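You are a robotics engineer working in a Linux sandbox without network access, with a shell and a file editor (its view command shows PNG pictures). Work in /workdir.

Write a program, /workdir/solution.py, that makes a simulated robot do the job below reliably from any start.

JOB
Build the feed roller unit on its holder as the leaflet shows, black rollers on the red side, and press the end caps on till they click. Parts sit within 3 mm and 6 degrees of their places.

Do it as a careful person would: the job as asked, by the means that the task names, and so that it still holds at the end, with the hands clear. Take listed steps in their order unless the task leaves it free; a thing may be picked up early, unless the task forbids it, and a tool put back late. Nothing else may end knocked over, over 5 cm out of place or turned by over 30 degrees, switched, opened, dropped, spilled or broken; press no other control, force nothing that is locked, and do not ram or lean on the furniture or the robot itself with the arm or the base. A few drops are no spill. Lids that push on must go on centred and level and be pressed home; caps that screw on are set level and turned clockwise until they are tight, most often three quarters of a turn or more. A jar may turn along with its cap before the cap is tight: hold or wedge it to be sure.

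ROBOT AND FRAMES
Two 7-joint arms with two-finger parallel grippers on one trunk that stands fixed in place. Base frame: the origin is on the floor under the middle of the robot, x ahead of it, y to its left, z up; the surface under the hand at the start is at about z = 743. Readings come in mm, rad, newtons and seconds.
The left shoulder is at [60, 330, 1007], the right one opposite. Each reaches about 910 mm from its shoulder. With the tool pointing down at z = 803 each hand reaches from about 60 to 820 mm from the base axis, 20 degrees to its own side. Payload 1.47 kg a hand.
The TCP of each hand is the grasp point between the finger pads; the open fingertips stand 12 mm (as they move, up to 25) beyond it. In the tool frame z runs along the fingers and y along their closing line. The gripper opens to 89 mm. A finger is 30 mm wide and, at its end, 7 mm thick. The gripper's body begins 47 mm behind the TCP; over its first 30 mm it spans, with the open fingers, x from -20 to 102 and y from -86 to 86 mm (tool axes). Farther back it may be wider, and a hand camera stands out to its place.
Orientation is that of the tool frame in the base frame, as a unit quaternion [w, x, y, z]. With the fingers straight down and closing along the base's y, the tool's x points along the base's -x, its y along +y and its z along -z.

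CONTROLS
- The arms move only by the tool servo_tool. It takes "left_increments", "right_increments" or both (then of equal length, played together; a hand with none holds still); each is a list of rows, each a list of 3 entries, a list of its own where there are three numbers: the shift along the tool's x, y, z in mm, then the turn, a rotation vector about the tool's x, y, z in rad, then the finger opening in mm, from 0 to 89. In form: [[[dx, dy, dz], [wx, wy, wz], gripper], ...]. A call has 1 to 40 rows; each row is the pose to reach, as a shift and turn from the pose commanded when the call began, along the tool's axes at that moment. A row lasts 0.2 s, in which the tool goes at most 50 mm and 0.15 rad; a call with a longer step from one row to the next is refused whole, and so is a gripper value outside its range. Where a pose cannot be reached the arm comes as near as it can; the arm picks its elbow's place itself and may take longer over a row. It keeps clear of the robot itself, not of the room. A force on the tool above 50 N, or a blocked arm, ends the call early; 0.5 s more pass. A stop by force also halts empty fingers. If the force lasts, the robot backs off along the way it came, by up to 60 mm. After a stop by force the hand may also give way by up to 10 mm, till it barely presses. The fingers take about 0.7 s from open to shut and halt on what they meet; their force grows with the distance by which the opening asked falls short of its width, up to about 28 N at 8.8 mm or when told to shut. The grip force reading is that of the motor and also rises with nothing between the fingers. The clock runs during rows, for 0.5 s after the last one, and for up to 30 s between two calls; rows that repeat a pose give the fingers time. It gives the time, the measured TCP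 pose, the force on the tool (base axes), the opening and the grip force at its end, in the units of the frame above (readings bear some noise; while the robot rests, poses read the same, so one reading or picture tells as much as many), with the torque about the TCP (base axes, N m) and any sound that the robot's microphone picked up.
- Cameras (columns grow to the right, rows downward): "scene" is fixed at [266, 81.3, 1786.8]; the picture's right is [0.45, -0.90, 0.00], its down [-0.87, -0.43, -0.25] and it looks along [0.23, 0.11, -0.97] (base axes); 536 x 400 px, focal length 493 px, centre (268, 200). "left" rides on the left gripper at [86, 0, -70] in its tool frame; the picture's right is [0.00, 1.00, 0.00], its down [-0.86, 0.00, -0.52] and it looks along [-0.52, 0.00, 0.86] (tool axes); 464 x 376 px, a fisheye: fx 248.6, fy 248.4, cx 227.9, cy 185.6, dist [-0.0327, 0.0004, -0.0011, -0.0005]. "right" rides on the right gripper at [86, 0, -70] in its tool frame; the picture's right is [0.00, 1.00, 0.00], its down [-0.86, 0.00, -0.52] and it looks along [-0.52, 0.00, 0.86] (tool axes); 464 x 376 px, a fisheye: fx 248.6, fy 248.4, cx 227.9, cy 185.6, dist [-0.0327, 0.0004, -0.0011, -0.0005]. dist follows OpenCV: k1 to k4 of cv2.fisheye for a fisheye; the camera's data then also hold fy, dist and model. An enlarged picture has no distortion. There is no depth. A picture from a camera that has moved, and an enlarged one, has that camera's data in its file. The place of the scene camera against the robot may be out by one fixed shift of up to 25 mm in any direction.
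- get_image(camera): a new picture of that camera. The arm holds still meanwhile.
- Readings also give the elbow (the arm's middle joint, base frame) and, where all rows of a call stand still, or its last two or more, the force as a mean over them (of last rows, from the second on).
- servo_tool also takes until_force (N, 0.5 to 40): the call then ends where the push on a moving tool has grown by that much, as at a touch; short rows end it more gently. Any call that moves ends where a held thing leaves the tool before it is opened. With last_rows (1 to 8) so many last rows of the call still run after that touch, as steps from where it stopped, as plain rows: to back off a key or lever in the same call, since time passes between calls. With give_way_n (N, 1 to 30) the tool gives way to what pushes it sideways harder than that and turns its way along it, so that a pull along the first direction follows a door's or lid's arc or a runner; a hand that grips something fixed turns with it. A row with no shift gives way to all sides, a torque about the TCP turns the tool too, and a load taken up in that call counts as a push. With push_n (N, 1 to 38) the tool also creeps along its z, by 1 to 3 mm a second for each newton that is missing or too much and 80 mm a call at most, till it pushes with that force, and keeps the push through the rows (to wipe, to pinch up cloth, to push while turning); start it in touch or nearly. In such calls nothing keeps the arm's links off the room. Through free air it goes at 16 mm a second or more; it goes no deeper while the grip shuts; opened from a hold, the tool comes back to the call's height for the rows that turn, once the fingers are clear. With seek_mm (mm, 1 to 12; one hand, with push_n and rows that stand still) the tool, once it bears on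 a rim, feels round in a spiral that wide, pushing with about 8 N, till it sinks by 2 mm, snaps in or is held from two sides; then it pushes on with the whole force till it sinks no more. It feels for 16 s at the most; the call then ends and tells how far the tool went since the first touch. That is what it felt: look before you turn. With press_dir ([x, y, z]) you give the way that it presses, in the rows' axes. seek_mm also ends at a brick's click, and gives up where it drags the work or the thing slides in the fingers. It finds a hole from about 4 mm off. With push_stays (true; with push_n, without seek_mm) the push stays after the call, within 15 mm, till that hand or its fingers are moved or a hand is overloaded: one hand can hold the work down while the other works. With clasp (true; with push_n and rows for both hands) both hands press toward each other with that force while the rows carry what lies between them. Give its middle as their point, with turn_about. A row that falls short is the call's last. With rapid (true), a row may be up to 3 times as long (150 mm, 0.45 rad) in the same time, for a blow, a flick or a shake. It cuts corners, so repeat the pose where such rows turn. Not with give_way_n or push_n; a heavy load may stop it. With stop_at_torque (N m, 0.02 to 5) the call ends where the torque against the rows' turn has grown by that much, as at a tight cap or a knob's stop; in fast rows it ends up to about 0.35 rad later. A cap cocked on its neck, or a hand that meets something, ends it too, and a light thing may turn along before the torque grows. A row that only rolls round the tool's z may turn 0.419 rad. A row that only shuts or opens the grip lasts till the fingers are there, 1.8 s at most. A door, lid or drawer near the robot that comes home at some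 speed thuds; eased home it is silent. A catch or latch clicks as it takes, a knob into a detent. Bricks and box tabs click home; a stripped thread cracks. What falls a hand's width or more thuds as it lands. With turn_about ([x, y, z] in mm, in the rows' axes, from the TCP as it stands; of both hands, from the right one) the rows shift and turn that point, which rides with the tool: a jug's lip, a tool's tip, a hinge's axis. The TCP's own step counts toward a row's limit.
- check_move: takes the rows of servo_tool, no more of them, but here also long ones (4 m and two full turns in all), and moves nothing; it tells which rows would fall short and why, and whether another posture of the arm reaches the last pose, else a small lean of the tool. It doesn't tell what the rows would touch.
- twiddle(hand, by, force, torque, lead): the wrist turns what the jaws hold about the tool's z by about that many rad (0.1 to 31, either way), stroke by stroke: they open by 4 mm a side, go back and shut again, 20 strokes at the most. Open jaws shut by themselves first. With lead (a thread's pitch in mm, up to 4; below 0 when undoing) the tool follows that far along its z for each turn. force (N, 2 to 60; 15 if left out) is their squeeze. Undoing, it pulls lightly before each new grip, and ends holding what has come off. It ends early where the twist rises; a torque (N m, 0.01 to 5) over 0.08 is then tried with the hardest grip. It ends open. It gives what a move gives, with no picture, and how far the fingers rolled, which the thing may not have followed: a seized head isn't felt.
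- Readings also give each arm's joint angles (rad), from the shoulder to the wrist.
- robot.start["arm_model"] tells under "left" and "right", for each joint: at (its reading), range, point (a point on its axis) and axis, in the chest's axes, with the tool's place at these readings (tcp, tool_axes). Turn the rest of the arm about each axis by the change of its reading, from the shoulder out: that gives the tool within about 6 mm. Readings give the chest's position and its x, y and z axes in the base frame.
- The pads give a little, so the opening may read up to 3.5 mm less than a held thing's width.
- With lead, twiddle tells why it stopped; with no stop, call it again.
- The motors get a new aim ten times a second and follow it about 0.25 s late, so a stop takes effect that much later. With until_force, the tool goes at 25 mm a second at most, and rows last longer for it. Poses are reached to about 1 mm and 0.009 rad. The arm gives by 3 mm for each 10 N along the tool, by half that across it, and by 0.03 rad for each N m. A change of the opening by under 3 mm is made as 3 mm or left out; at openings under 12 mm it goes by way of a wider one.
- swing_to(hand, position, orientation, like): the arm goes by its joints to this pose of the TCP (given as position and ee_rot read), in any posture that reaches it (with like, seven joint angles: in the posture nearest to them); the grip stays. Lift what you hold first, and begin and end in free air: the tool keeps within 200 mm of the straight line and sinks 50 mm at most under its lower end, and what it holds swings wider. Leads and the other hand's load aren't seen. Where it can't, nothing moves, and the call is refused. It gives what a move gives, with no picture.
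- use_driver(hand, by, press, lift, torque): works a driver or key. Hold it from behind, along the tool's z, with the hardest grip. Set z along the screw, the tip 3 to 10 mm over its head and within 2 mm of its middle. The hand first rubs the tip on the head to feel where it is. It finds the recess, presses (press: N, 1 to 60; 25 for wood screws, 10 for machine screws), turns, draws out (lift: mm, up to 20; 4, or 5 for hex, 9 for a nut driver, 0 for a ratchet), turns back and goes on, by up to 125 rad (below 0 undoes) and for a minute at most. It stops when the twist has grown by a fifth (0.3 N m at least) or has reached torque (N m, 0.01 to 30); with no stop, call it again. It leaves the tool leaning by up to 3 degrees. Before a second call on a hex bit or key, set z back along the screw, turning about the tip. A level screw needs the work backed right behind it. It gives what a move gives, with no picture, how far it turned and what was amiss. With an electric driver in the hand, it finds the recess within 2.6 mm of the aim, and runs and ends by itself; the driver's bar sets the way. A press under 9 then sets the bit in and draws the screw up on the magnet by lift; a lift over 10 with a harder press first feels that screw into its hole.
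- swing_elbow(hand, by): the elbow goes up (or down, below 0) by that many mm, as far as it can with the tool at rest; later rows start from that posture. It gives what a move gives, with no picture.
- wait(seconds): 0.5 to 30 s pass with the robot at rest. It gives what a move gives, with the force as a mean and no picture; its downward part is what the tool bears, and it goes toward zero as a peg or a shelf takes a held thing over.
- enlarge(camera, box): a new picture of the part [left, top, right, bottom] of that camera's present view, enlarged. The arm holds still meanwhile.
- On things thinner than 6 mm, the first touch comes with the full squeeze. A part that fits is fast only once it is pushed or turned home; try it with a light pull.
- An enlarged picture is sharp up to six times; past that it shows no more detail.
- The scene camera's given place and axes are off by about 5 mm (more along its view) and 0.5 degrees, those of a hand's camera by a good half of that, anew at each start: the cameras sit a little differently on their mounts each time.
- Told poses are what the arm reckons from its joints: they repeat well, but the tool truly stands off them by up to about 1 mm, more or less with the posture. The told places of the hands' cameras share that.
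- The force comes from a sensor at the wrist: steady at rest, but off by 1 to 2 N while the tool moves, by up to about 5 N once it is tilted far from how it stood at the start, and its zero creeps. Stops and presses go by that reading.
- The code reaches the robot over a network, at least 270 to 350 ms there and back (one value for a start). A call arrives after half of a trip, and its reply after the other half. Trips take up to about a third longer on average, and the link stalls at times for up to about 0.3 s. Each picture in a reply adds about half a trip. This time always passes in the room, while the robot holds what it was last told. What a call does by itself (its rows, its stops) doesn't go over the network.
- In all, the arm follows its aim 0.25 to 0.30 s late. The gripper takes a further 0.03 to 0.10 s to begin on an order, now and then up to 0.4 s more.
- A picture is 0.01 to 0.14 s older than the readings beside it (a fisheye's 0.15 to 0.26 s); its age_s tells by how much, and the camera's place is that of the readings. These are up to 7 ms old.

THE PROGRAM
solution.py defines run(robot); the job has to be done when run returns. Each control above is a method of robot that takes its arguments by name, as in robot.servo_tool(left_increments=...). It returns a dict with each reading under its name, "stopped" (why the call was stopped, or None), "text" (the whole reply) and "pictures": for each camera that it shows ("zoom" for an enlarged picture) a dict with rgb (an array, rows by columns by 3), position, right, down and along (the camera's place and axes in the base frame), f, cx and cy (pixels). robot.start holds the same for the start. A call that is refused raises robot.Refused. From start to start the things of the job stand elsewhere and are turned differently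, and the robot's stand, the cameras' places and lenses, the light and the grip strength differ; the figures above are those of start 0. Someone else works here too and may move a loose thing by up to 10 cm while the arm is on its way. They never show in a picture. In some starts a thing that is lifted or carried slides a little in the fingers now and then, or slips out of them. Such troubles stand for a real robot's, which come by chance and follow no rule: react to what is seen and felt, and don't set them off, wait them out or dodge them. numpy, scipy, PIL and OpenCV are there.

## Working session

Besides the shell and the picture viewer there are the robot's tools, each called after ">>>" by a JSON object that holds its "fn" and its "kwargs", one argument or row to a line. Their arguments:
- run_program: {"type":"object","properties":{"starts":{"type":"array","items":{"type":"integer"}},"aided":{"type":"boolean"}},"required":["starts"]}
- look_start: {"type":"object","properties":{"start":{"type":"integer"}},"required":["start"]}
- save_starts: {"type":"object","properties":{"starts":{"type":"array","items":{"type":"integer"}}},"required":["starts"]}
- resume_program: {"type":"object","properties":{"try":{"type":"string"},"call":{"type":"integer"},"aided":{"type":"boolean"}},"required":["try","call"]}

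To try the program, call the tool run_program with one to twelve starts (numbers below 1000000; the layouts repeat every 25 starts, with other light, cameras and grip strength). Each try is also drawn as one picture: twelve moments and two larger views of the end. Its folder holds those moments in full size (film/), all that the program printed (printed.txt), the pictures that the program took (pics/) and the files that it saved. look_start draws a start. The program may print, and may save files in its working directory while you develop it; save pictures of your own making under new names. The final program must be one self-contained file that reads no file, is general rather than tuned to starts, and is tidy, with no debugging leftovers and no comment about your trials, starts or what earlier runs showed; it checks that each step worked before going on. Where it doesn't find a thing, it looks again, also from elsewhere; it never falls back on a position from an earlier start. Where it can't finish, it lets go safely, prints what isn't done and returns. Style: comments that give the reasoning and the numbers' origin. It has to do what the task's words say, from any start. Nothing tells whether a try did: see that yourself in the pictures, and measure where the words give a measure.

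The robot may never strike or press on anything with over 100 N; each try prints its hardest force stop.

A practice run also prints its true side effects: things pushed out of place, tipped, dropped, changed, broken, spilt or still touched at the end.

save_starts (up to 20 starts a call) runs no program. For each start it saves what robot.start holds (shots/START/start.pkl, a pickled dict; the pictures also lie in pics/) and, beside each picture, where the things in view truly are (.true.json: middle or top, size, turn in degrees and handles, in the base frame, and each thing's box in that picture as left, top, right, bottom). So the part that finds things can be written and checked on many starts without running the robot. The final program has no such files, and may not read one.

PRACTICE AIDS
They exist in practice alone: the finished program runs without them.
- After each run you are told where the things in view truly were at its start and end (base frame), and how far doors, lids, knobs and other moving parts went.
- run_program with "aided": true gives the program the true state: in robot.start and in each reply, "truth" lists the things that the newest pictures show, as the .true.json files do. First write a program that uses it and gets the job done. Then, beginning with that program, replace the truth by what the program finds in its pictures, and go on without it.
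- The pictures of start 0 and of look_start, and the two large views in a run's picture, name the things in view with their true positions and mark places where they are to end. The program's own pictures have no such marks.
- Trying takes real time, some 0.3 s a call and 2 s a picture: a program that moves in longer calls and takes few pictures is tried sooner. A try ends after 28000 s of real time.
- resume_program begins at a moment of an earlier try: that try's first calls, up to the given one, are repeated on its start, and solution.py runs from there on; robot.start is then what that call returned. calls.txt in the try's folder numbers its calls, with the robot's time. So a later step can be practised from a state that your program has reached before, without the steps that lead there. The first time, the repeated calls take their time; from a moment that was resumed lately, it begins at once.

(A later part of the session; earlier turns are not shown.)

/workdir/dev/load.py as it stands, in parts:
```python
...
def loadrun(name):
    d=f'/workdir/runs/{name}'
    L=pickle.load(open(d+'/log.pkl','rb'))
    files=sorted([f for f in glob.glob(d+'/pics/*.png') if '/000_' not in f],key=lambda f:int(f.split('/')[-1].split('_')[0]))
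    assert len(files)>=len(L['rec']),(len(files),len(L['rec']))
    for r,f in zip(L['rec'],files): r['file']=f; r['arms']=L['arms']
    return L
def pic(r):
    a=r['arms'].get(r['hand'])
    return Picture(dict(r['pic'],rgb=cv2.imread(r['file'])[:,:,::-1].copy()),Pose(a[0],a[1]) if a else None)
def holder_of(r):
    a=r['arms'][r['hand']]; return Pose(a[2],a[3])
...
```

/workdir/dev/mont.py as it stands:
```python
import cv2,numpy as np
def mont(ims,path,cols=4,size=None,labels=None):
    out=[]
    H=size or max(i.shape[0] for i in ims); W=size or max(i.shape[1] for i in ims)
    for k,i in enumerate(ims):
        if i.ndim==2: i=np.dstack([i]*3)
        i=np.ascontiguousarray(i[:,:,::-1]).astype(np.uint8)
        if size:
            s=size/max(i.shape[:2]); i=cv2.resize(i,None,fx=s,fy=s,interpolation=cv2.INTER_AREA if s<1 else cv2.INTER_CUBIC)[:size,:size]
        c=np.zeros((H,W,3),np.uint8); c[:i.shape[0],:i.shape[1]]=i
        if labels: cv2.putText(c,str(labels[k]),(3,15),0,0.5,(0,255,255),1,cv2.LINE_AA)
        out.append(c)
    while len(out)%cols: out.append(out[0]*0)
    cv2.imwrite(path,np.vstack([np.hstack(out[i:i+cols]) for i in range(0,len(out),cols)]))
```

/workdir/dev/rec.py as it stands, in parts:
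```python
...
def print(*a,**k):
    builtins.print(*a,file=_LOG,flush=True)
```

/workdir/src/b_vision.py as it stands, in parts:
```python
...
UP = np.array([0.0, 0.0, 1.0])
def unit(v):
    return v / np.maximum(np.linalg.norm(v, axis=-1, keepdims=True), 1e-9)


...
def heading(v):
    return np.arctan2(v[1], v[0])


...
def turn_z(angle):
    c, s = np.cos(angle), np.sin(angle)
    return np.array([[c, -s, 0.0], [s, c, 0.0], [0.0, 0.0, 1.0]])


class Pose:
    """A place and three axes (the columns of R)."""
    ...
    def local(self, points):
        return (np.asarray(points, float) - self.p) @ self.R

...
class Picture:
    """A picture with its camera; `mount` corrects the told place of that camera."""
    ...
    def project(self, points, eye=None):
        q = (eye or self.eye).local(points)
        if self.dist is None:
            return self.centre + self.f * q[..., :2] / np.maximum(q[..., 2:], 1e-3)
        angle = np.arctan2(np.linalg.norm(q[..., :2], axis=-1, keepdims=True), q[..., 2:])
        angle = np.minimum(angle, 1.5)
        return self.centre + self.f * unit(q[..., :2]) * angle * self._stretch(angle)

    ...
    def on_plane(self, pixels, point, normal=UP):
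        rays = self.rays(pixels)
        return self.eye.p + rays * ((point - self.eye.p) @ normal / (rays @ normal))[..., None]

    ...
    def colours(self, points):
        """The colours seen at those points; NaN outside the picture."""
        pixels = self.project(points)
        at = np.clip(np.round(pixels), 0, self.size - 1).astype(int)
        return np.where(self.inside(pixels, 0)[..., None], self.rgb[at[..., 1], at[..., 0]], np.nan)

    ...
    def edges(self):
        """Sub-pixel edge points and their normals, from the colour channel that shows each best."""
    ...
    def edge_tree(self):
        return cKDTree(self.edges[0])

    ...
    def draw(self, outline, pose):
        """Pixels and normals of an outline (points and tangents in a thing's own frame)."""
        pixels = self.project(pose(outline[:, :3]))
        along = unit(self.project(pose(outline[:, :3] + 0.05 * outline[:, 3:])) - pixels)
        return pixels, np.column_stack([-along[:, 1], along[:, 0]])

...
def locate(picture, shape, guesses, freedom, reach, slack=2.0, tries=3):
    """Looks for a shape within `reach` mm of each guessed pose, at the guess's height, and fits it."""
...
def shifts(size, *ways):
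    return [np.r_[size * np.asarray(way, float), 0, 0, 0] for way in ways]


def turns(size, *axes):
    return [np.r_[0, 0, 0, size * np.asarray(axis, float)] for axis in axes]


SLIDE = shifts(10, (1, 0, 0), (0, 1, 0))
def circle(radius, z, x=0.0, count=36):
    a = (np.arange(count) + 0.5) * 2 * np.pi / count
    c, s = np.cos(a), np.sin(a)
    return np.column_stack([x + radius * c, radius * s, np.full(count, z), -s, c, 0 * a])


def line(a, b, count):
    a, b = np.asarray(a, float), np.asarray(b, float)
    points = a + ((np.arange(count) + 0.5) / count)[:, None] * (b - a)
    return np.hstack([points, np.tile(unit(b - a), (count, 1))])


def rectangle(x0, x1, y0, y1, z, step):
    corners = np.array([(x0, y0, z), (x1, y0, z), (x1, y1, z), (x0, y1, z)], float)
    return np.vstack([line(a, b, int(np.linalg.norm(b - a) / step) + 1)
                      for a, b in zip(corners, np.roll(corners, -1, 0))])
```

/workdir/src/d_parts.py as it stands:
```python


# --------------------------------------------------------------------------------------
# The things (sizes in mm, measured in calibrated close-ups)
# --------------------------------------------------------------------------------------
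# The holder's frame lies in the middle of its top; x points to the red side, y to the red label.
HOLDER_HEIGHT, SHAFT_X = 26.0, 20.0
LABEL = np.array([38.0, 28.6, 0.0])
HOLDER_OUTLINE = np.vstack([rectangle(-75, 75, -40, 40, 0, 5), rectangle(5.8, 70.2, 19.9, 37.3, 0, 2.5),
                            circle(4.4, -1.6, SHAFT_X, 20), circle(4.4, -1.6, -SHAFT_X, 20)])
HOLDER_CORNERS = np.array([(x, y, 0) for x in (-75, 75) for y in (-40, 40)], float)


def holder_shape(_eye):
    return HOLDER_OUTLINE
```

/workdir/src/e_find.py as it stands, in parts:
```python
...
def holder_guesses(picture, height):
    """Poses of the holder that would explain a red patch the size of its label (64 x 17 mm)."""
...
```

View /workdir/tmp/a.png

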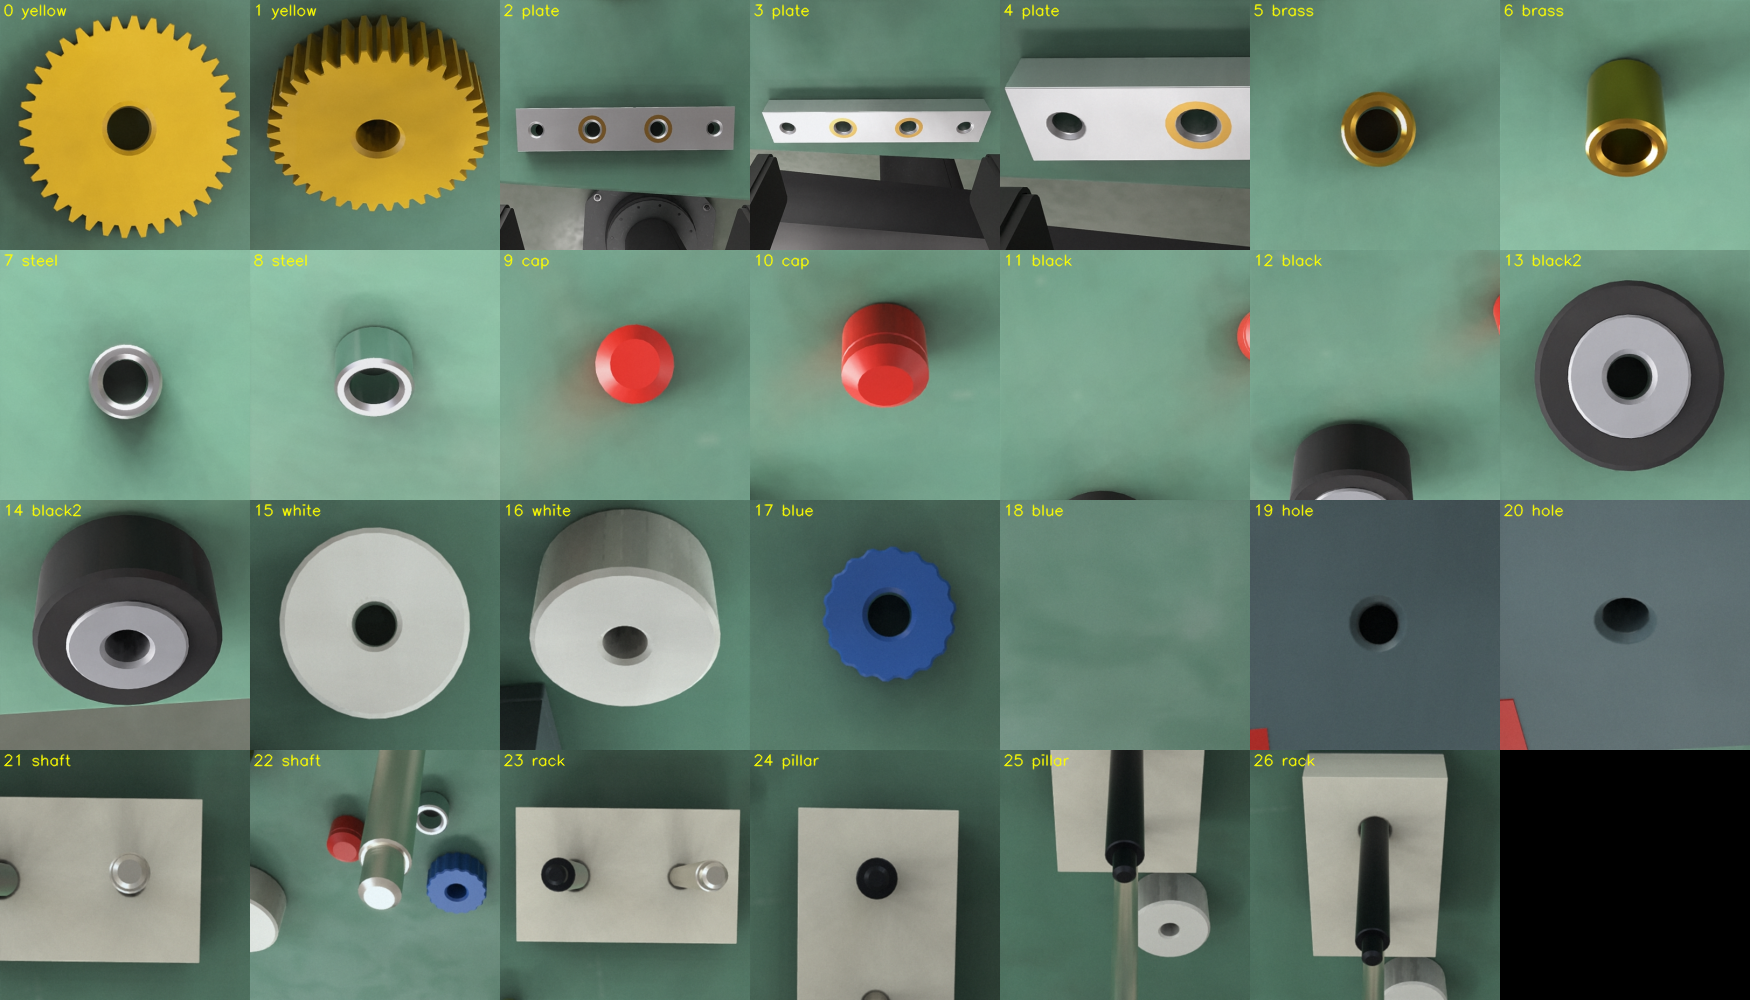

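```bash
cd /workdir/dev; cat > m2.py <<'EOF'
from load import *
from scipy.ndimage import maximum_filter, gaussian_filter
L=loadrun('008_start0')
R=[r for r in L['rec'] if r['tag'] not in('cal','')]
def rzmap(ps,c,rs,zs):
    S=np.zeros((len(ps),len(rs),len(zs)))
    for k,p in enumerate(ps):
        for i,r in enumerate(rs):
            o=np.vstack([circle(r,z,count=48) for z in zs]); px,n=p.draw(o,Pose(c))
            d,ix=p.edge_tree.query(px); f=p.edges[0][ix]; ok=(np.abs(np.sum(p.edges[1][ix]*n,1))>0.93)&(d<2.2)
            S[k,i]=(ok*np.exp(-0.5*(np.sum((f-px)*n,1)/0.9)**2)).reshape(len(zs),-1).mean(1)
    return S
for name,a,b,r0,h,rmax,zr in [('yellow',0,1,4.7,11,8,(8,14)),('brass',5,6,7.5,17.5,9,(-2,20)),('steel',7,8,7.5,9.5,9,(-2,12)),('cap',9,10,8,12,9,(-2,20)),('black',13,14,19.5,21,21,(-2,24)),('white',15,16,19.5,21,21,(-2,24)),('blue',17,17,4.7,11,16,(10.9,11)),('hole',19,20,4.6,24.5,8,(22,28)),('shaft',21,22,4.5,150,6,(145,163)),('pillar',24,25,6,103,7,(98,116))]:
    pa,pb=pic(R[a]),pic(R[b]); tz=holder_of(R[a]).p[2]-26
    g=Pose(pa.on_plane([232,232],(tz+h)*UP)-h*UP)
    po,s=locate(pa,lambda e:circle(r0,h,count=72),[g],SLIDE,6,slack=2.5)
    rs=np.arange(1.5,rmax,0.06); zs=np.arange(*zr,0.15)
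    S=rzmap([pa,pb],po.p,rs,zs)
    T=S[1]+0.3*S[0]; m=(T==maximum_filter(T,(7,7)))&(S[1]>0.25)
    print(name,po.p,round(s,2),[(round(float(rs[i]),2),round(float(zs[j]),1),round(float(S[0,i,j]),1),round(float(S[1,i,j]),1)) for i,j in zip(*np.nonzero(m))])
p=pic(R[2]); tz=holder_of(R[2]).p[2]-26
def psh(e,a=54,rb=8.4): return np.vstack([rectangle(-66,66,-13,13,12,4)])
po,s=locate(p,psh,[Pose([330,158,tz],turn_z(np.radians(100)))],SLIDE+turns(.1,UP)+shifts(2,UP),5); print(po.p,s)
for x0,r in((20,8.4),(-20,8.4),(54,5),(-54,5)):
    q,s=locate(p,lambda e:circle(r,12),[Pose(po([x0,0,0]))],SLIDE,3); print(po.local(q.p),s)
p4=pic(R[4])
for x0,r in((20,8.4),(54,4.8)):
    q,s=locate(p4,lambda e:circle(r,12),[Pose(po([x0,0,0]))],SLIDE,3)
    rs=np.arange(2,10,0.06); zs=np.arange(9,13,0.15); S=rzmap([p4],q.p,rs,zs)[0]; m=(S==maximum_filter(S,(7,7)))&(S>0.25)
    print(x0,[(round(float(rs[i]),2),round(float(zs[j]),1),round(float(S[i,j]),1)) for i,j in zip(*np.nonzero(m))])
k=464/250
a,b=pic(R[23]),pic(R[26])
for z in (773,775,777,779):
    print(z,a.on_plane((np.array([(516,807),(740,810),(737,944),(517,941)])-[500,750])*k,z*UP)[:,:2].ravel(),b.on_plane((np.array([(1302,776),(1448,778),(1436,957),(1313,955)])-[1250,750])*k,z*UP)[:,:2].ravel())
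EOF
python3 m2.py
```

```text
yellow [437.94 179.51 743.59] 0.92 [(1.5, 9.7, 0.0, 0.3), (1.5, 10.7, 0.0, 0.3), (1.5, 12.5, 0.0, 0.3), (1.62, 13.9, 0.0, 0.3), (1.8, 12.2, 0.1, 0.3), (1.92, 10.3, 0.0, 0.3), (2.16, 8.0, 0.0, 0.3), (2.16, 13.4, 0.0, 0.3), (2.4, 11.5, 0.0, 0.3), (2.58, 8.5, 0.0, 0.3), (2.88, 12.7, 0.0, 0.3), (3.0, 8.9, 0.0, 0.3), (3.06, 11.2, 0.0, 0.3), (3.18, 12.4, 0.0, 0.3), (3.72, 11.8, 0.1, 0.3), (3.96, 10.0, 0.2, 0.4), (4.02, 13.6, 0.4, 0.3), (4.08, 11.5, 0.4, 0.3), (4.2, 10.3, 0.4, 0.4), (4.62, 10.9, 0.9, 0.5), (5.64, 11.9, 0.8, 0.6)]
brass [448.53 304.41 743.59] 1.0 [(1.5, 11.6, 0.1, 0.3), (1.5, 13.1, 0.1, 0.3), (1.5, 19.7, 0.1, 0.3), (1.74, 13.4, 0.1, 0.3), (1.8, 19.4, 0.1, 0.3), (1.98, 12.2, 0.1, 0.3), (2.1, 14.6, 0.1, 0.3), (2.22, 6.4, 0.2, 0.3), (2.34, 16.0, 0.2, 0.3), (2.4, 18.8, 0.1, 0.3), (2.46, 14.2, 0.2, 0.3), (2.52, 17.3, 0.1, 0.3), (2.64, 16.4, 0.1, 0.3), (2.82, 14.5, 0.1, 0.3), (2.88, 13.1, 0.1, 0.3), (3.06, 14.8, 0.2, 0.3), (3.18, 11.9, 0.3, 0.3), (3.3, 14.9, 0.2, 0.3), (3.42, 12.4, 0.2, 0.3), (3.6, 17.6, 0.1, 0.3), (4.68, 16.4, 0.8, 0.8), (5.1, 18.2, 0.0, 0.3), (5.34, 15.8, 0.0, 0.4), (5.64, 18.8, 0.8, 0.3), (5.7, 17.6, 0.8, 0.7), (5.76, 14.9, 0.7, 0.3), (6.0, -2.0, 0.3, 0.3), (6.24, 18.2, 0.0, 0.4), (6.36, 16.9, 0.0, 0.4), (6.72, -1.6, 0.2, 0.3), (6.9, 17.6, 0.9, 0.7), (6.96, 16.3, 0.9, 0.4), (7.44, -0.5, 0.3, 0.4), (7.56, 16.9, 0.9, 0.8), (7.98, 0.5, 0.6, 0.3), (8.46, 1.1, 0.3, 0.3)]
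steel [540.66 385.25 743.59] 1.0 [(2.04, 2.8, 0.1, 0.3), (2.22, 11.2, 0.1, 0.3), (2.4, 3.1, 0.1, 0.3), (2.64, 10.7, 0.0, 0.3), (3.42, 9.2, 0.1, 0.3), (3.48, 9.8, 0.1, 0.4), (3.78, 9.5, 0.1, 0.4), (3.96, 1.4, 0.1, 0.3), (4.26, 9.1, 0.1, 0.4), (4.68, 8.6, 0.8, 0.8), (5.1, 10.3, 0.0, 0.3), (5.7, 9.7, 0.8, 0.8), (5.7, 10.9, 0.8, 0.4), (5.82, 7.0, 0.7, 0.3), (6.24, 10.4, 0.0, 0.5), (6.3, -2.0, 0.4, 0.3), (6.36, 8.8, 0.0, 0.3), (6.66, -1.6, 0.0, 0.4), (6.96, 8.2, 0.9, 0.4), (6.96, 9.7, 0.9, 0.8), (7.32, -0.8, 0.5, 0.4), (7.38, -0.1, 0.5, 0.5), (7.56, 9.1, 1.0, 0.8), (7.86, -0.1, 0.5, 0.5), (7.98, -1.7, 0.5, 0.3), (8.04, 0.8, 0.6, 0.4), (8.94, -0.1, 0.2, 0.3), (8.94, 2.2, 0.2, 0.3)]
cap [331.92 346.5  743.59] 1.0 [(1.56, 0.4, 0.0, 0.3), (1.56, 7.0, 0.0, 0.3), (2.1, 1.1, 0.0, 0.3), (2.94, 5.5, 0.0, 0.3), (3.06, 2.2, 0.0, 0.3), (3.48, 6.1, 0.0, 0.3), (3.66, 2.9, 0.0, 0.3), (4.2, 4.1, 0.0, 0.3), (4.44, 3.8, 0.0, 0.3), (4.44, 7.1, 0.0, 0.3), (5.04, 14.0, 0.8, 0.9), (5.1, 4.7, 0.3, 0.3), (5.52, 5.2, 0.3, 0.3), (6.24, 6.1, 0.0, 0.3), (6.78, 6.7, 0.0, 0.3), (7.14, -1.7, 0.0, 0.3), (7.14, 7.1, 0.0, 0.3), (7.38, 10.6, 0.0, 0.3), (7.5, 7.6, 0.0, 0.4), (8.04, 11.5, 1.0, 0.9), (8.16, 8.5, 0.7, 0.5), (8.16, 9.1, 0.8, 0.5), (8.22, 0.2, 0.3, 0.5), (8.58, 10.9, 0.1, 0.3), (8.64, 9.7, 0.1, 0.4), (8.94, 10.1, 0.2, 0.4)]
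black [378.41 410.17 743.59] 0.49 [(1.5, 17.2, 0.0, 0.3), (1.68, 23.5, 0.1, 0.3), (1.98, 22.1, 0.1, 0.3), (2.28, 22.9, 0.0, 0.3), (2.7, 18.4, 0.2, 0.3), (3.0, 18.7, 0.0, 0.3), (3.3, 20.6, 0.1, 0.3), (3.36, 19.1, 0.1, 0.4), (3.84, 21.4, 0.2, 0.3), (3.96, 19.7, 0.3, 0.5), (4.56, 20.6, 0.7, 0.5), (5.58, 21.7, 0.5, 0.6), (12.0, 21.5, 0.6, 0.6), (12.06, 20.3, 0.7, 0.3), (12.54, 22.3, 0.6, 0.3), (12.78, 20.8, 0.6, 0.6), (13.56, 22.1, 0.1, 0.3), (15.0, 23.8, 0.0, 0.3), (18.12, -0.7, 0.0, 0.3), (18.42, 20.5, 0.6, 0.5), (18.78, -1.6, 0.0, 0.3), (19.26, -0.5, 0.0, 0.3), (19.44, 1.4, 0.0, 0.3), (19.5, 19.3, 0.6, 0.5), (19.68, 0.2, 0.0, 0.3), (19.92, 0.7, 0.0, 0.3), (20.1, 2.5, 0.3, 0.3), (20.28, 1.3, 0.3, 0.3), (20.46, 3.1, 0.3, 0.3)]
white [503.07 -21.34 743.07] 1.0 [(1.5, 17.6, 0.1, 0.3), (1.62, 22.0, 0.1, 0.3), (2.58, 18.8, 0.1, 0.4), (2.64, 23.2, 0.2, 0.3), (3.06, 19.4, 0.1, 0.3), (3.48, 22.3, 0.1, 0.3), (3.6, 20.0, 0.1, 0.4), (3.96, 20.3, 0.4, 0.4), (3.96, 21.8, 0.4, 0.3), (4.5, 23.3, 0.9, 0.3), (4.56, 21.2, 0.8, 0.4), (5.64, 22.3, 0.7, 0.5), (18.3, 22.1, 0.8, 0.4), (18.72, -0.8, 0.0, 0.3), (19.32, 1.1, 0.0, 0.3), (19.38, 0.2, 0.0, 0.3), (19.5, 21.1, 0.9, 0.4), (19.8, 1.9, 0.0, 0.3)]
blue [ 440.4  -170.51  743.07] 0.74 [(4.14, 10.9, 0.3, 0.3), (4.62, 10.9, 0.7, 0.7), (5.7, 10.9, 0.6, 0.6), (13.44, 10.9, 0.3, 0.3)]
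hole [558.4   71.86 743.07] 0.56 [(1.92, 27.2, 0.3, 0.3), (2.52, 26.5, 0.2, 0.3), (2.7, 22.1, 0.2, 0.3), (2.76, 24.8, 0.2, 0.3), (2.82, 26.2, 0.1, 0.3), (2.94, 22.4, 0.1, 0.3), (3.3, 22.9, 0.1, 0.4), (3.42, 25.6, 0.0, 0.3), (3.78, 25.1, 0.3, 0.3), (3.84, 23.5, 0.3, 0.4), (4.5, 24.4, 0.5, 0.6), (4.98, 23.8, 0.0, 0.4), (5.04, 27.2, 0.0, 0.3), (5.94, 26.0, 0.6, 0.5)]
shaft [ 649.56 -124.51  743.07] 0.76 [(2.4, 149.7, 0.3, 0.3), (2.52, 160.2, 0.7, 0.9), (2.76, 150.1, 0.2, 0.3), (3.42, 151.0, 0.4, 0.5), (3.54, 159.1, 0.7, 0.9), (3.9, 159.6, 0.7, 0.3), (4.02, 150.0, 0.6, 0.3), (4.14, 151.2, 0.4, 0.4), (4.44, 150.6, 0.6, 0.6)]
pillar [649.69 -76.35 743.07] 1.0 [(1.5, 98.2, 0.1, 0.3), (1.5, 99.4, 0.1, 0.3), (1.5, 109.4, 0.1, 0.3), (1.92, 99.7, 0.0, 0.3), (2.04, 98.8, 0.0, 0.3), (2.28, 112.6, 0.5, 0.3), (2.52, 105.2, 0.3, 0.3), (3.06, 111.4, 0.0, 0.3), (3.12, 101.2, 0.0, 0.3), (3.48, 104.3, 0.4, 0.3), (3.54, 111.7, 0.7, 0.4), (3.72, 100.7, 0.6, 0.3), (3.72, 101.8, 0.6, 0.3), (4.2, 102.4, 0.0, 0.3), (4.32, 101.5, 0.0, 0.3), (4.56, 101.8, 0.0, 0.3), (4.68, 103.0, 0.0, 0.3), (5.4, 102.8, 0.0, 0.4), (5.94, 104.0, 1.0, 0.3), (6.54, 104.8, 0.0, 0.3)]
[329.35 157.41 743.63] 1.0
[19.96  0.06  0.  ] 1.0
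[-20.07   0.04   0.  ] 1.0
[53.99 -0.15  0.  ] 0.6666666666666666
[-54.11  -0.07   0.  ] 0.5833333333333334
20 [(2.0, 12.5, 0.4), (2.24, 12.9, 0.4), (2.3, 11.9, 0.3), (2.72, 12.5, 0.3), (3.32, 12.0, 0.3), (3.56, 12.3, 0.3), (3.74, 11.6, 0.3), (3.98, 9.8, 0.4), (4.7, 10.5, 0.9), (4.76, 12.9, 0.3), (5.84, 12.0, 0.9), (5.96, 9.2, 0.4), (7.16, 10.5, 0.4), (8.48, 12.0, 1.0)]
54 [(2.12, 11.3, 0.3), (2.6, 9.6, 0.4), (2.6, 11.7, 0.4), (3.14, 10.2, 0.3), (3.68, 10.8, 0.7), (4.1, 12.9, 0.3), (4.82, 12.0, 0.6)]
773 [ 680.52  -50.12  679.18 -151.32  618.31 -150.88  619.74  -49.55] [ 618.93  -51.97  680.14  -53.04  679.17 -154.75  617.77 -153.4 ]
775 [ 680.32  -50.44  678.99 -151.01  618.51 -150.57  619.93  -49.88] [ 619.21  -50.89  679.91  -51.95  678.96 -152.82  618.07 -151.48]
777 [ 680.13  -50.76  678.8  -150.69  618.7  -150.25  620.12  -50.2 ] [ 619.5   -49.8   679.69  -50.86  678.74 -150.89  618.36 -149.56]
779 [ 679.93  -51.08  678.61 -150.38  618.9  -149.94  620.3   -50.53] [ 619.78  -48.72  679.47  -49.77  678.53 -148.96  618.65 -147.64]
```

```bash
cd /workdir/dev; python3 -c "
from load import *
for i,tz,bl,br,tr in ((14,747,(265,116),(389,203),(457,69)),(12,733,(139,250),(250,102),(154,0)),(17,741,(321,209),(452,254),(526,98))):
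    s=pickle.load(open(f'/workdir/shots/{i}/start.pkl','rb')); p=Picture(s['pictures']['scene'])
    H=max(holder_guesses(p,tz+26),key=lambda g:g[1])[0]; tz=H.p[2]-26
    a,b=p.on_plane([bl,br],tz*UP); t=p.on_plane(tr,b,unit(b-a))
    print(H.local(a),H.local(b),np.linalg.norm(b-a),np.linalg.norm((t-b)[:2]),(t-b)[2])
ims=[]
for name in ('007_start2','007_start19','007_start4','007_start21'):
    L=loadrun(name); R=[r for r in L['rec'] if r['tag']=='wide']; H=holder_of(R[0])
    x,y=np.meshgrid(np.arange(600,-600,-3),np.arange(-450,350,3)); P=H(np.dstack([x,y,0*x-26]))
    best=np.zeros(x.shape+(3,)); bs=np.full(x.shape,-9.)
    for r in R:
        c=np.nan_to_num(pic(r).colours(P)); s=np.where(c.sum(2)>30,c[...,1]/(c[...,0]+10),-5); m=s>bs; best[m]=c[m]; bs[m]=s[m]
    ims.append(best)
mont(ims,'/workdir/tmp/a.png',cols=2)
"
```

```text
[ 221.89 -232.24  -26.  ] [-202.26 -230.92  -26.  ] 424.1540668512843 122.92947472149028 270.90671620655155
[ 267.28 -223.53  -26.  ] [-153.64 -208.29  -26.  ] 421.19077243174263 218.79704568122 188.79452366910164
[ 139.32 -157.43  -26.  ] [-171.84 -225.09  -26.  ] 318.42606361628145 195.1641278113477 254.58154973918317
```

View /workdir/tmp/a.png

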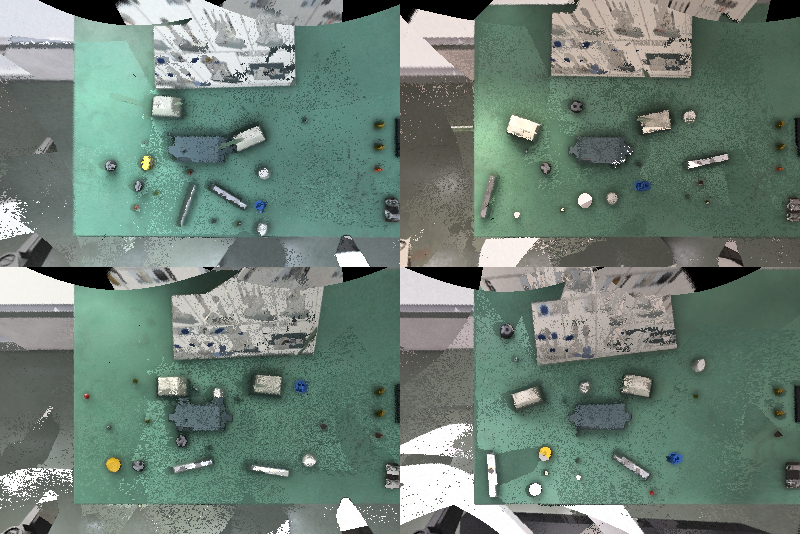

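```bash
cd /workdir
cat >> src/d_parts.py <<'EOF'


def block_points(length, width, height):
    """Points over the top and the sides of a block, as obstacles (x, y, z, radius)."""
    x, y = length / 2, width / 2
    rings = [rectangle(-x, x, -y, y, z, 6) for z in (height, height / 2)]
    rings += [rectangle(-x + d, x - d, -y + d, y - d, height, 12) for d in np.arange(12, y, 12)]
    return np.vstack(rings)[:, :4] * [1, 1, 1, 0]


class Kind:
    """A sort of thing. Its own frame lies in the middle of its underside, z up.

    `bands` says how its top looks: (from radius, to radius, colour, least share of that colour).
    """

    def __init__(self, name, count, width, height, bands):
        self.name, self.count, self.width, self.height, self.bands = name, count, width, height, bands

    def guesses(self, spot):
        """The poses that it may have when its bands are seen around that spot."""
        return [Pose(spot - self.height * UP)]


class Turned(Kind):
    """A round part, given by the (radius, height) of its rims from the bottom up."""

    def __init__(self, name, count, profile, bands=(), bore=True, toothed=False):
        self.profile = np.array(profile, float)
        super().__init__(name, count, 2 * self.profile[:, 0].max(), self.profile[-1, 1], bands)
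        # Every bore is 9.4 mm wide, with a 1 mm chamfer.
        self.bore = np.array([(4.7, self.height - 1.05), (5.7, self.height)]) if bore else None
        rims = ([] if toothed else list(profile)) + (list(self.bore) if bore else [])
        self.rims = np.vstack([circle(r, z, count=int(22 + 2 * r)) for r, z in rims])
        self.is_rod = self.height > 3 * self.width
        if self.is_rod:
            self.bulk = np.array([(0, 0, z, self.width / 2) for z in np.arange(self.height - 4, 0, -5)])
        else:
            self.bulk = np.vstack([circle(self.width / 2, z, count=int(0.7 * self.width))
                                   for z in (self.height, self.height / 2)])[:, :4] * [1, 1, 1, 0]

    def shape(self, eye):
        # A rim point is hidden if the line of sight passes through the part.
        sight = unit(eye - self.rims[:, :3])
        along = self.rims[:, None, :3] + sight[:, None] * np.geomspace(0.4, 60, 14)[:, None]
        r, z = np.hypot(along[..., 0], along[..., 1]), along[..., 2]
        solid = (z > 0) & (z < self.height) & (r < np.interp(z, *self.profile.T[::-1]) - 0.03)
        if self.bore is not None:
            solid &= r > np.interp(z, *self.bore.T[::-1]) + 0.03
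        outline = [self.rims[~solid.any(1)]]
        if self.is_rod:
            for (r0, z0), (r1, z1) in zip(self.profile, self.profile[1:]):
                if r0 == r1 and np.hypot(*eye[:2]) > 2 * r0:
                    for side in (-1, 1):
                        flank = turn_z(heading(eye) + side * np.arccos(r0 / np.hypot(*eye[:2])))[:, 0] * r0
                        outline.append(line(flank + z0 * UP, flank + z1 * UP, int(3 + (z1 - z0) / 5)))
        return np.vstack(outline)


class Block(Kind):
    """A rectangular thing; its bands lie around a point `mark_x` along its length."""
    is_rod = False

    def __init__(self, name, count, size, bands, mark_x=0.0, marks=()):
        super().__init__(name, count, size[1], size[2], bands)
        self.mark_x = mark_x
        self.outline = np.vstack([rectangle(-size[0] / 2, size[0] / 2, -size[1] / 2, size[1] / 2, size[2], 4), *marks])
        self.bulk = block_points(*size)

    def shape(self, _eye):
        return self.outline

    def guesses(self, spot):
        angles = np.radians(np.arange(0, 360 if self.mark_x else 180, 4))
        return [Pose(spot - turn_z(a) @ [self.mark_x, 0, self.height], turn_z(a)) for a in angles]


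PILLAR_X = 54.0
STEEL = Turned("short steel spacer", 4, [(7.5, 0.4), (7.5, 9.4), (6.9, 10)],
               [(0, 3.5, "hollow", 0.7), (5.2, 7.2, "grey", 0.55), (9.5, 12, "mat", 0.5)])
BRASS = Turned("long brass spacer", 2, [(7.5, 0.4), (7.5, 17.4), (6.9, 18)],
               [(0, 3.5, "hollow", 0.7), (5.2, 7.2, "gold", 0.6), (9.5, 12, "mat", 0.4)])
WHITE = Turned("white roller", 2, [(19.5, 1.1), (19.5, 20.9), (18.3, 22)],
               [(7, 12, "grey", 0.8), (13, 18, "white", 0.8), (22, 25, "mat", 0.3)])
BLACK = Turned("black roller", 2, [(19.5, 2.2), (19.5, 19.7), (18.4, 20.9), (12.7, 21.1), (12, 22)],
               [(7, 11, "grey", 0.75), (14, 18.5, "dark", 0.7), (22, 25, "mat", 0.3)])
YELLOW = Turned("yellow gear", 1, [(22, 0), (22, 12)],
                [(7, 13, "gold", 0.8), (16, 19.5, "gold", 0.8), (24, 27, "mat", 0.3)], toothed=True)
BLUE = Turned("blue gear", 1, [(14, 0), (14, 12)], [(6.5, 12.5, "blue", 0.8), (16, 19, "mat", 0.35)], toothed=True)
CAP = Turned("end cap", 2, [(8, 0.5), (8, 11.8), (5, 14.3)], [(0, 7, "red", 0.75), (10.5, 13, "mat", 0.4)], bore=False)
SHAFT = Turned("shaft", 2, [(3.5, 0), (4.5, 1), (4.5, 138.5), (3.5, 139.1), (3.5, 147), (2.5, 148.1)], bore=False)
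PILLAR = Turned("pillar", 2, [(2.4, 0), (3.5, 1.1), (3.5, 10), (6, 10.4), (6, 92), (3.5, 92.5), (3.5, 99.6),
                              (2.4, 100.7)], bore=False)
PLATE = Block("bearing plate", 2, (132, 26, 12), [(6.3, 8, "gold", 0.5), (9.7, 12.3, "grey", 0.7)], SHAFT_X,
              [circle(r, 12, side * x, 24) for r, x in ((8.5, SHAFT_X), (5.85, SHAFT_X), (4.85, PILLAR_X))
               for side in (-1, 1)])
RACK = Block("rack", 2, (100, 60, 34), [(0, 27, "white", 0.7), (61, 66, "mat", 0.35)])
ON_THE_MAT = (STEEL, BRASS, WHITE, BLACK, YELLOW, BLUE, CAP, PLATE, RACK)
# A rack holds a shaft and a pillar, this far from its middle and with their feet this high.
RACK_X, RACK_FLOOR = 24.0, 12.0
# The leaflet is an A3 board that leans back by 25 degrees.
LEAFLET_WIDTH = 420.0
LEAFLET_BULK = np.array([(x, -up * np.sin(0.42), up * np.cos(0.42), 8)
                         for x in np.linspace(-210, 210, 25) for up in np.linspace(0, 300, 18)])
EOF
cat >> src/e_find.py <<'EOF'


def colour_masks(picture):
    """Sorts the pixels by colour. Brightness is judged against the mat, since the exposure varies."""
    red, green, blue = np.moveaxis(cv2.GaussianBlur(picture.rgb.astype(np.float32), (0, 0), 0.8) + 4, 2, 0)
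    mat = (green > 1.13 * red) & (green > 1.03 * blue) & (blue > 0.62 * green)
    level = np.median(green[mat]) if mat.mean() > 0.02 else 130.0
    top, low = np.max([red, green, blue], 0), np.min([red, green, blue], 0)
    plain = (top < 1.35 * low) & ~mat
    return {"mat": mat,
            "grey": plain & (red > 0.55 * level),
            "white": plain & (red > 0.95 * level),
            "dark": (top < 0.85 * level) & (top < 1.35 * low + 8) & ~mat,
            "hollow": mat | (red < 0.7 * level),
            "gold": (red > 1.3 * blue) & (green > 1.2 * blue) & (red > 0.95 * green) & (red < 1.75 * green),
            "red": (red > 1.45 * green) & (red > 1.35 * blue) & (green < 1.4 * blue),
            "blue": (blue > 1.45 * red) & (blue > 1.2 * green)}


def ring_kernel(inner, outer):
    n = int(outer) + 1
    radius = np.hypot(*np.mgrid[-n:n + 1, -n:n + 1])
    kernel = ((radius >= inner) & (radius <= outer)).astype(np.float32)
    return kernel / kernel.sum()


def colour_spots(picture, masks, kind, middle, span):
    """Places within `span` of a point of the mat where the colours around match a kind's top."""
    pitch = 1.5 if kind is RACK else 0.6
    steps = np.arange(-span - kind.bands[-1][1], span + kind.bands[-1][1], pitch)
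    grid = middle + np.dstack([*np.meshgrid(steps, steps), np.full((len(steps),) * 2, kind.height)])
    pixels = picture.project(grid).astype(np.float32)
    score, enough = 0, True
    for inner, outer, colour, least in kind.bands:
        plan = cv2.remap(masks[colour].astype(np.float32), pixels, None, cv2.INTER_LINEAR)
        share = cv2.filter2D(plan, -1, ring_kernel(inner / pitch, outer / pitch), borderType=cv2.BORDER_CONSTANT)
        score, enough = score + share * (0.3 if colour == "mat" else 1), enough & (share >= least)
    score = (score * enough).astype(np.float32)
    for _ in range(6):
        _, top, _, (col, row) = cv2.minMaxLoc(score)
        if top <= 0:
            return
        yield grid[row, col]
        cv2.circle(score, (col, row), int(0.7 * kind.width / pitch), 0, -1)


class Thing:
    def __init__(self, kind, pose, support=1.0):
        self.kind, self.pose, self.support = kind, pose, support

    def bulk(self):
        return np.column_stack([self.pose(self.kind.bulk[:, :3]), self.kind.bulk[:, 3]])


def detect(picture, kinds, middle, span):
    """Things of these kinds that stand on the mat near a point: proposed by colour, confirmed by outline."""
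    masks, found = colour_masks(picture), []
    for kind in kinds:
        for spot in colour_spots(picture, masks, kind, middle, span):
            freedom = SLIDE + shifts(0.5, UP) + (turns(0.05, UP) if isinstance(kind, Block) else [])
            pose, support = locate(picture, kind.shape, kind.guesses(spot), freedom, 25 if kind is RACK else 3)
            if support > 0.5:
                found.append(Thing(kind, pose, support))
    return sorted(found, key=lambda thing: -thing.support)


def merge(sightings):
    """One thing for each group of sightings; its support is theirs summed."""
    things = []
    for seen in sorted(sightings, key=lambda thing: -thing.support):
        same = [t for t in things if t.kind is seen.kind and np.linalg.norm(t.pose.p - seen.pose.p) < 0.7 * t.kind.width]
        if same:
            same[0].support += seen.support
        else:
            things.append(Thing(seen.kind, seen.pose, seen.support))
    return sorted(things, key=lambda thing: -thing.support)


def rods_in(rack, pictures):
    """A rack's shaft and pillar: the pillar is over the hole above which the pictures are darker."""
    feet = [rack.pose([side * RACK_X, 0, RACK_FLOOR]) for side in (-1, 1)]
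    brightness = [np.nanmedian([picture.colours(foot + np.outer(np.arange(35, 90, 5), UP)) for picture in pictures])
                  for foot in feet]
    return [Thing(kind, Pose(feet[i])) for kind, i in zip((PILLAR, SHAFT), np.argsort(brightness))]


def mat_evidence(pictures, points):
    """For each point: 1 if some picture shows mat there, -1 if all show something else, 0 if unseen."""
    mat = seen = False
    for picture in pictures:
        pixels = picture.project(points).astype(np.float32)
        layers = np.dstack([colour_masks(picture)["mat"], picture.rgb.max(2) > 12]).astype(np.uint8)
        shown = cv2.remap(layers, pixels, None, cv2.INTER_NEAREST) > 0
        mat, seen = mat | shown[..., 0], seen | shown[..., 1]
    return np.where(mat, 1.0, -1.0 * seen).astype(np.float32)


def find_leaflet(pictures, holder):
    """The middle of the leaflet's lower edge: a gap of its width in the mat behind the holder."""
    pitch, border, depth = 3.0, 8, 20
    pattern = np.ones((depth + border, int(LEAFLET_WIDTH / pitch) + 2 * border), np.float32)
    pattern[:depth, border:-border] = -0.5
    x, y = np.meshgrid(np.arange(-450, 450, pitch), np.arange(-420, -60, pitch))
    grid = np.dstack([x, y, np.full(x.shape, -HOLDER_HEIGHT)])
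    evidence, results = mat_evidence(pictures, holder(grid)), []
    for angle in np.radians(np.arange(-20, 21)):
        turned = (grid @ turn_z(angle).T - grid[0, 0])[..., :2] / pitch
        plan = cv2.remap(evidence, turned.astype(np.float32), None, cv2.INTER_LINEAR)
        _, top, _, (col, row) = cv2.minMaxLoc(cv2.matchTemplate(plan, pattern, cv2.TM_CCORR))
        foot = Pose(turn_z(angle) @ grid[row + depth, col + pattern.shape[1] // 2], turn_z(angle))
        results.append((holder * foot, top / np.abs(pattern).sum()))
    return max(results, key=lambda result: result[1])
EOF
cat > dev/t_det.py <<'EOF'
from load import *
import time
for name in sys.argv[1:]:
    L=loadrun(name); i=int(name.split('start')[1])%25
    T=json.load(open(f'/workdir/shots/{i}/pics/000_scene.true.json'))['things']
    t0=time.time(); S=[]; W=[]
    for r in L['rec']:
        if r['tag']=='wide': W.append(pic(r)); H=holder_of(r)
        if r['tag']=='tile':
            p=pic(r); tz=holder_of(r).p[2]-26
            S+=detect(p,ON_THE_MAT,p.on_plane(p.size/2,tz*UP),130)
    M=merge(S); lf,s=find_leaflet(W,H)
    print(name,'%.0fs'%(time.time()-t0),'leaflet',H.local(lf.p),round(s,2))
    M+=[x for m in M if m.kind is RACK for x in rods_in(m,W)]
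    for k in ON_THE_MAT+(SHAFT,PILLAR):
        out=[]
        for m in M:
            if m.kind is k:
                d=[np.linalg.norm(m.pose.p[:2]-t['centre'][:2]) for t in T if all(w in t['name'] for w in k.name.split())]
                out.append('%.2f/%s'%(m.support,'%.1f'%min(d) if d and min(d)<9 else '?'))
        print('  ',k.name,' '.join(out),'' if len(out)==k.count else '<<<<<<',end=';')
    print()
EOF
cd dev; python3 t_det.py 007_start2 007_start4 007_start19 007_start21
```

```text
007_start2 17s leaflet [ -71.74 -187.28  -26.  ] 0.94
   short steel spacer 2.90/1.3 2.58/1.4 1.43/1.3 1.29/2.0 ;   long brass spacer 1.57/1.0 1.51/? ;   white roller 0.60/0.8 0.55/1.7 ;   black roller 2.21/1.0 1.48/1.6 ;   yellow gear 1.22/1.5 ;   blue gear  <<<<<<;   end cap 2.52/? 1.75/? ;   bearing plate 3.50/1.1 2.81/2.1 ;   rack 3.69/? 2.68/? 0.54/? <<<<<<;   shaft 1.00/0.9 1.00/1.2 1.00/? <<<<<<;   pillar 1.00/1.6 1.00/0.5 1.00/? <<<<<<;
007_start4 17s leaflet [-128.74 -181.6   -26.  ] 0.9
   short steel spacer 2.78/0.5 2.64/0.3 2.27/0.4 1.29/0.5 ;   long brass spacer 2.47/0.2 1.64/? ;   white roller 1.11/0.8 0.69/0.3 ;   black roller 2.31/0.9 1.57/0.5 ;   yellow gear 0.52/0.9 ;   blue gear 1.03/? ;   end cap 1.73/? 1.67/? ;   bearing plate 4.93/0.4 2.65/0.6 ;   rack 3.88/? 2.60/? 0.53/? <<<<<<;   shaft 1.00/0.4 1.00/0.8 1.00/? <<<<<<;   pillar 1.00/0.8 1.00/0.7 1.00/? <<<<<<;
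007_start19 17s leaflet [ -63. -216.  -26.] 0.95
   short steel spacer 3.37/0.3 1.98/0.7 1.30/1.4 0.61/1.1 ;   long brass spacer 3.30/0.6 1.40/? 0.51/? <<<<<<;   white roller 0.55/1.1 0.55/0.5 ;   black roller 1.60/0.1 1.58/1.3 ;   yellow gear  <<<<<<;   blue gear 2.70/? ;   end cap 1.57/? 0.80/? ;   bearing plate 5.23/1.2 2.65/0.1 ;   rack 3.33/? 3.17/? 1.34/? 1.30/? 0.61/? <<<<<<;   shaft 1.00/0.3 1.00/0.4 1.00/? 1.00/? 1.00/? <<<<<<;   pillar 1.00/0.6 1.00/0.3 1.00/? 1.00/? 1.00/? <<<<<<;
007_start21 18s leaflet [ -23.46 -178.19  -26.  ] 0.96
   short steel spacer 2.64/4.1 1.30/2.7 0.71/1.3 0.71/2.1 ;   long brass spacer 2.12/? 1.56/0.9 ;   white roller 1.18/0.6 0.77/3.9 ;   black roller 1.59/2.0 0.73/1.2 ;   yellow gear 0.55/0.5 ;   blue gear 0.77/? ;   end cap 1.77/? 1.60/? ;   bearing plate 3.17/2.2 2.30/1.9 ;   rack 3.85/? 1.69/? 1.32/? 1.23/? 0.58/? 0.51/? 0.51/? <<<<<<;   shaft 1.00/? 1.00/1.8 1.00/? 1.00/? 1.00/? 1.00/? 1.00/? <<<<<<;   pillar 1.00/? 1.00/1.4 1.00/? 1.00/? 1.00/? 1.00/? 1.00/? <<<<<<;
```

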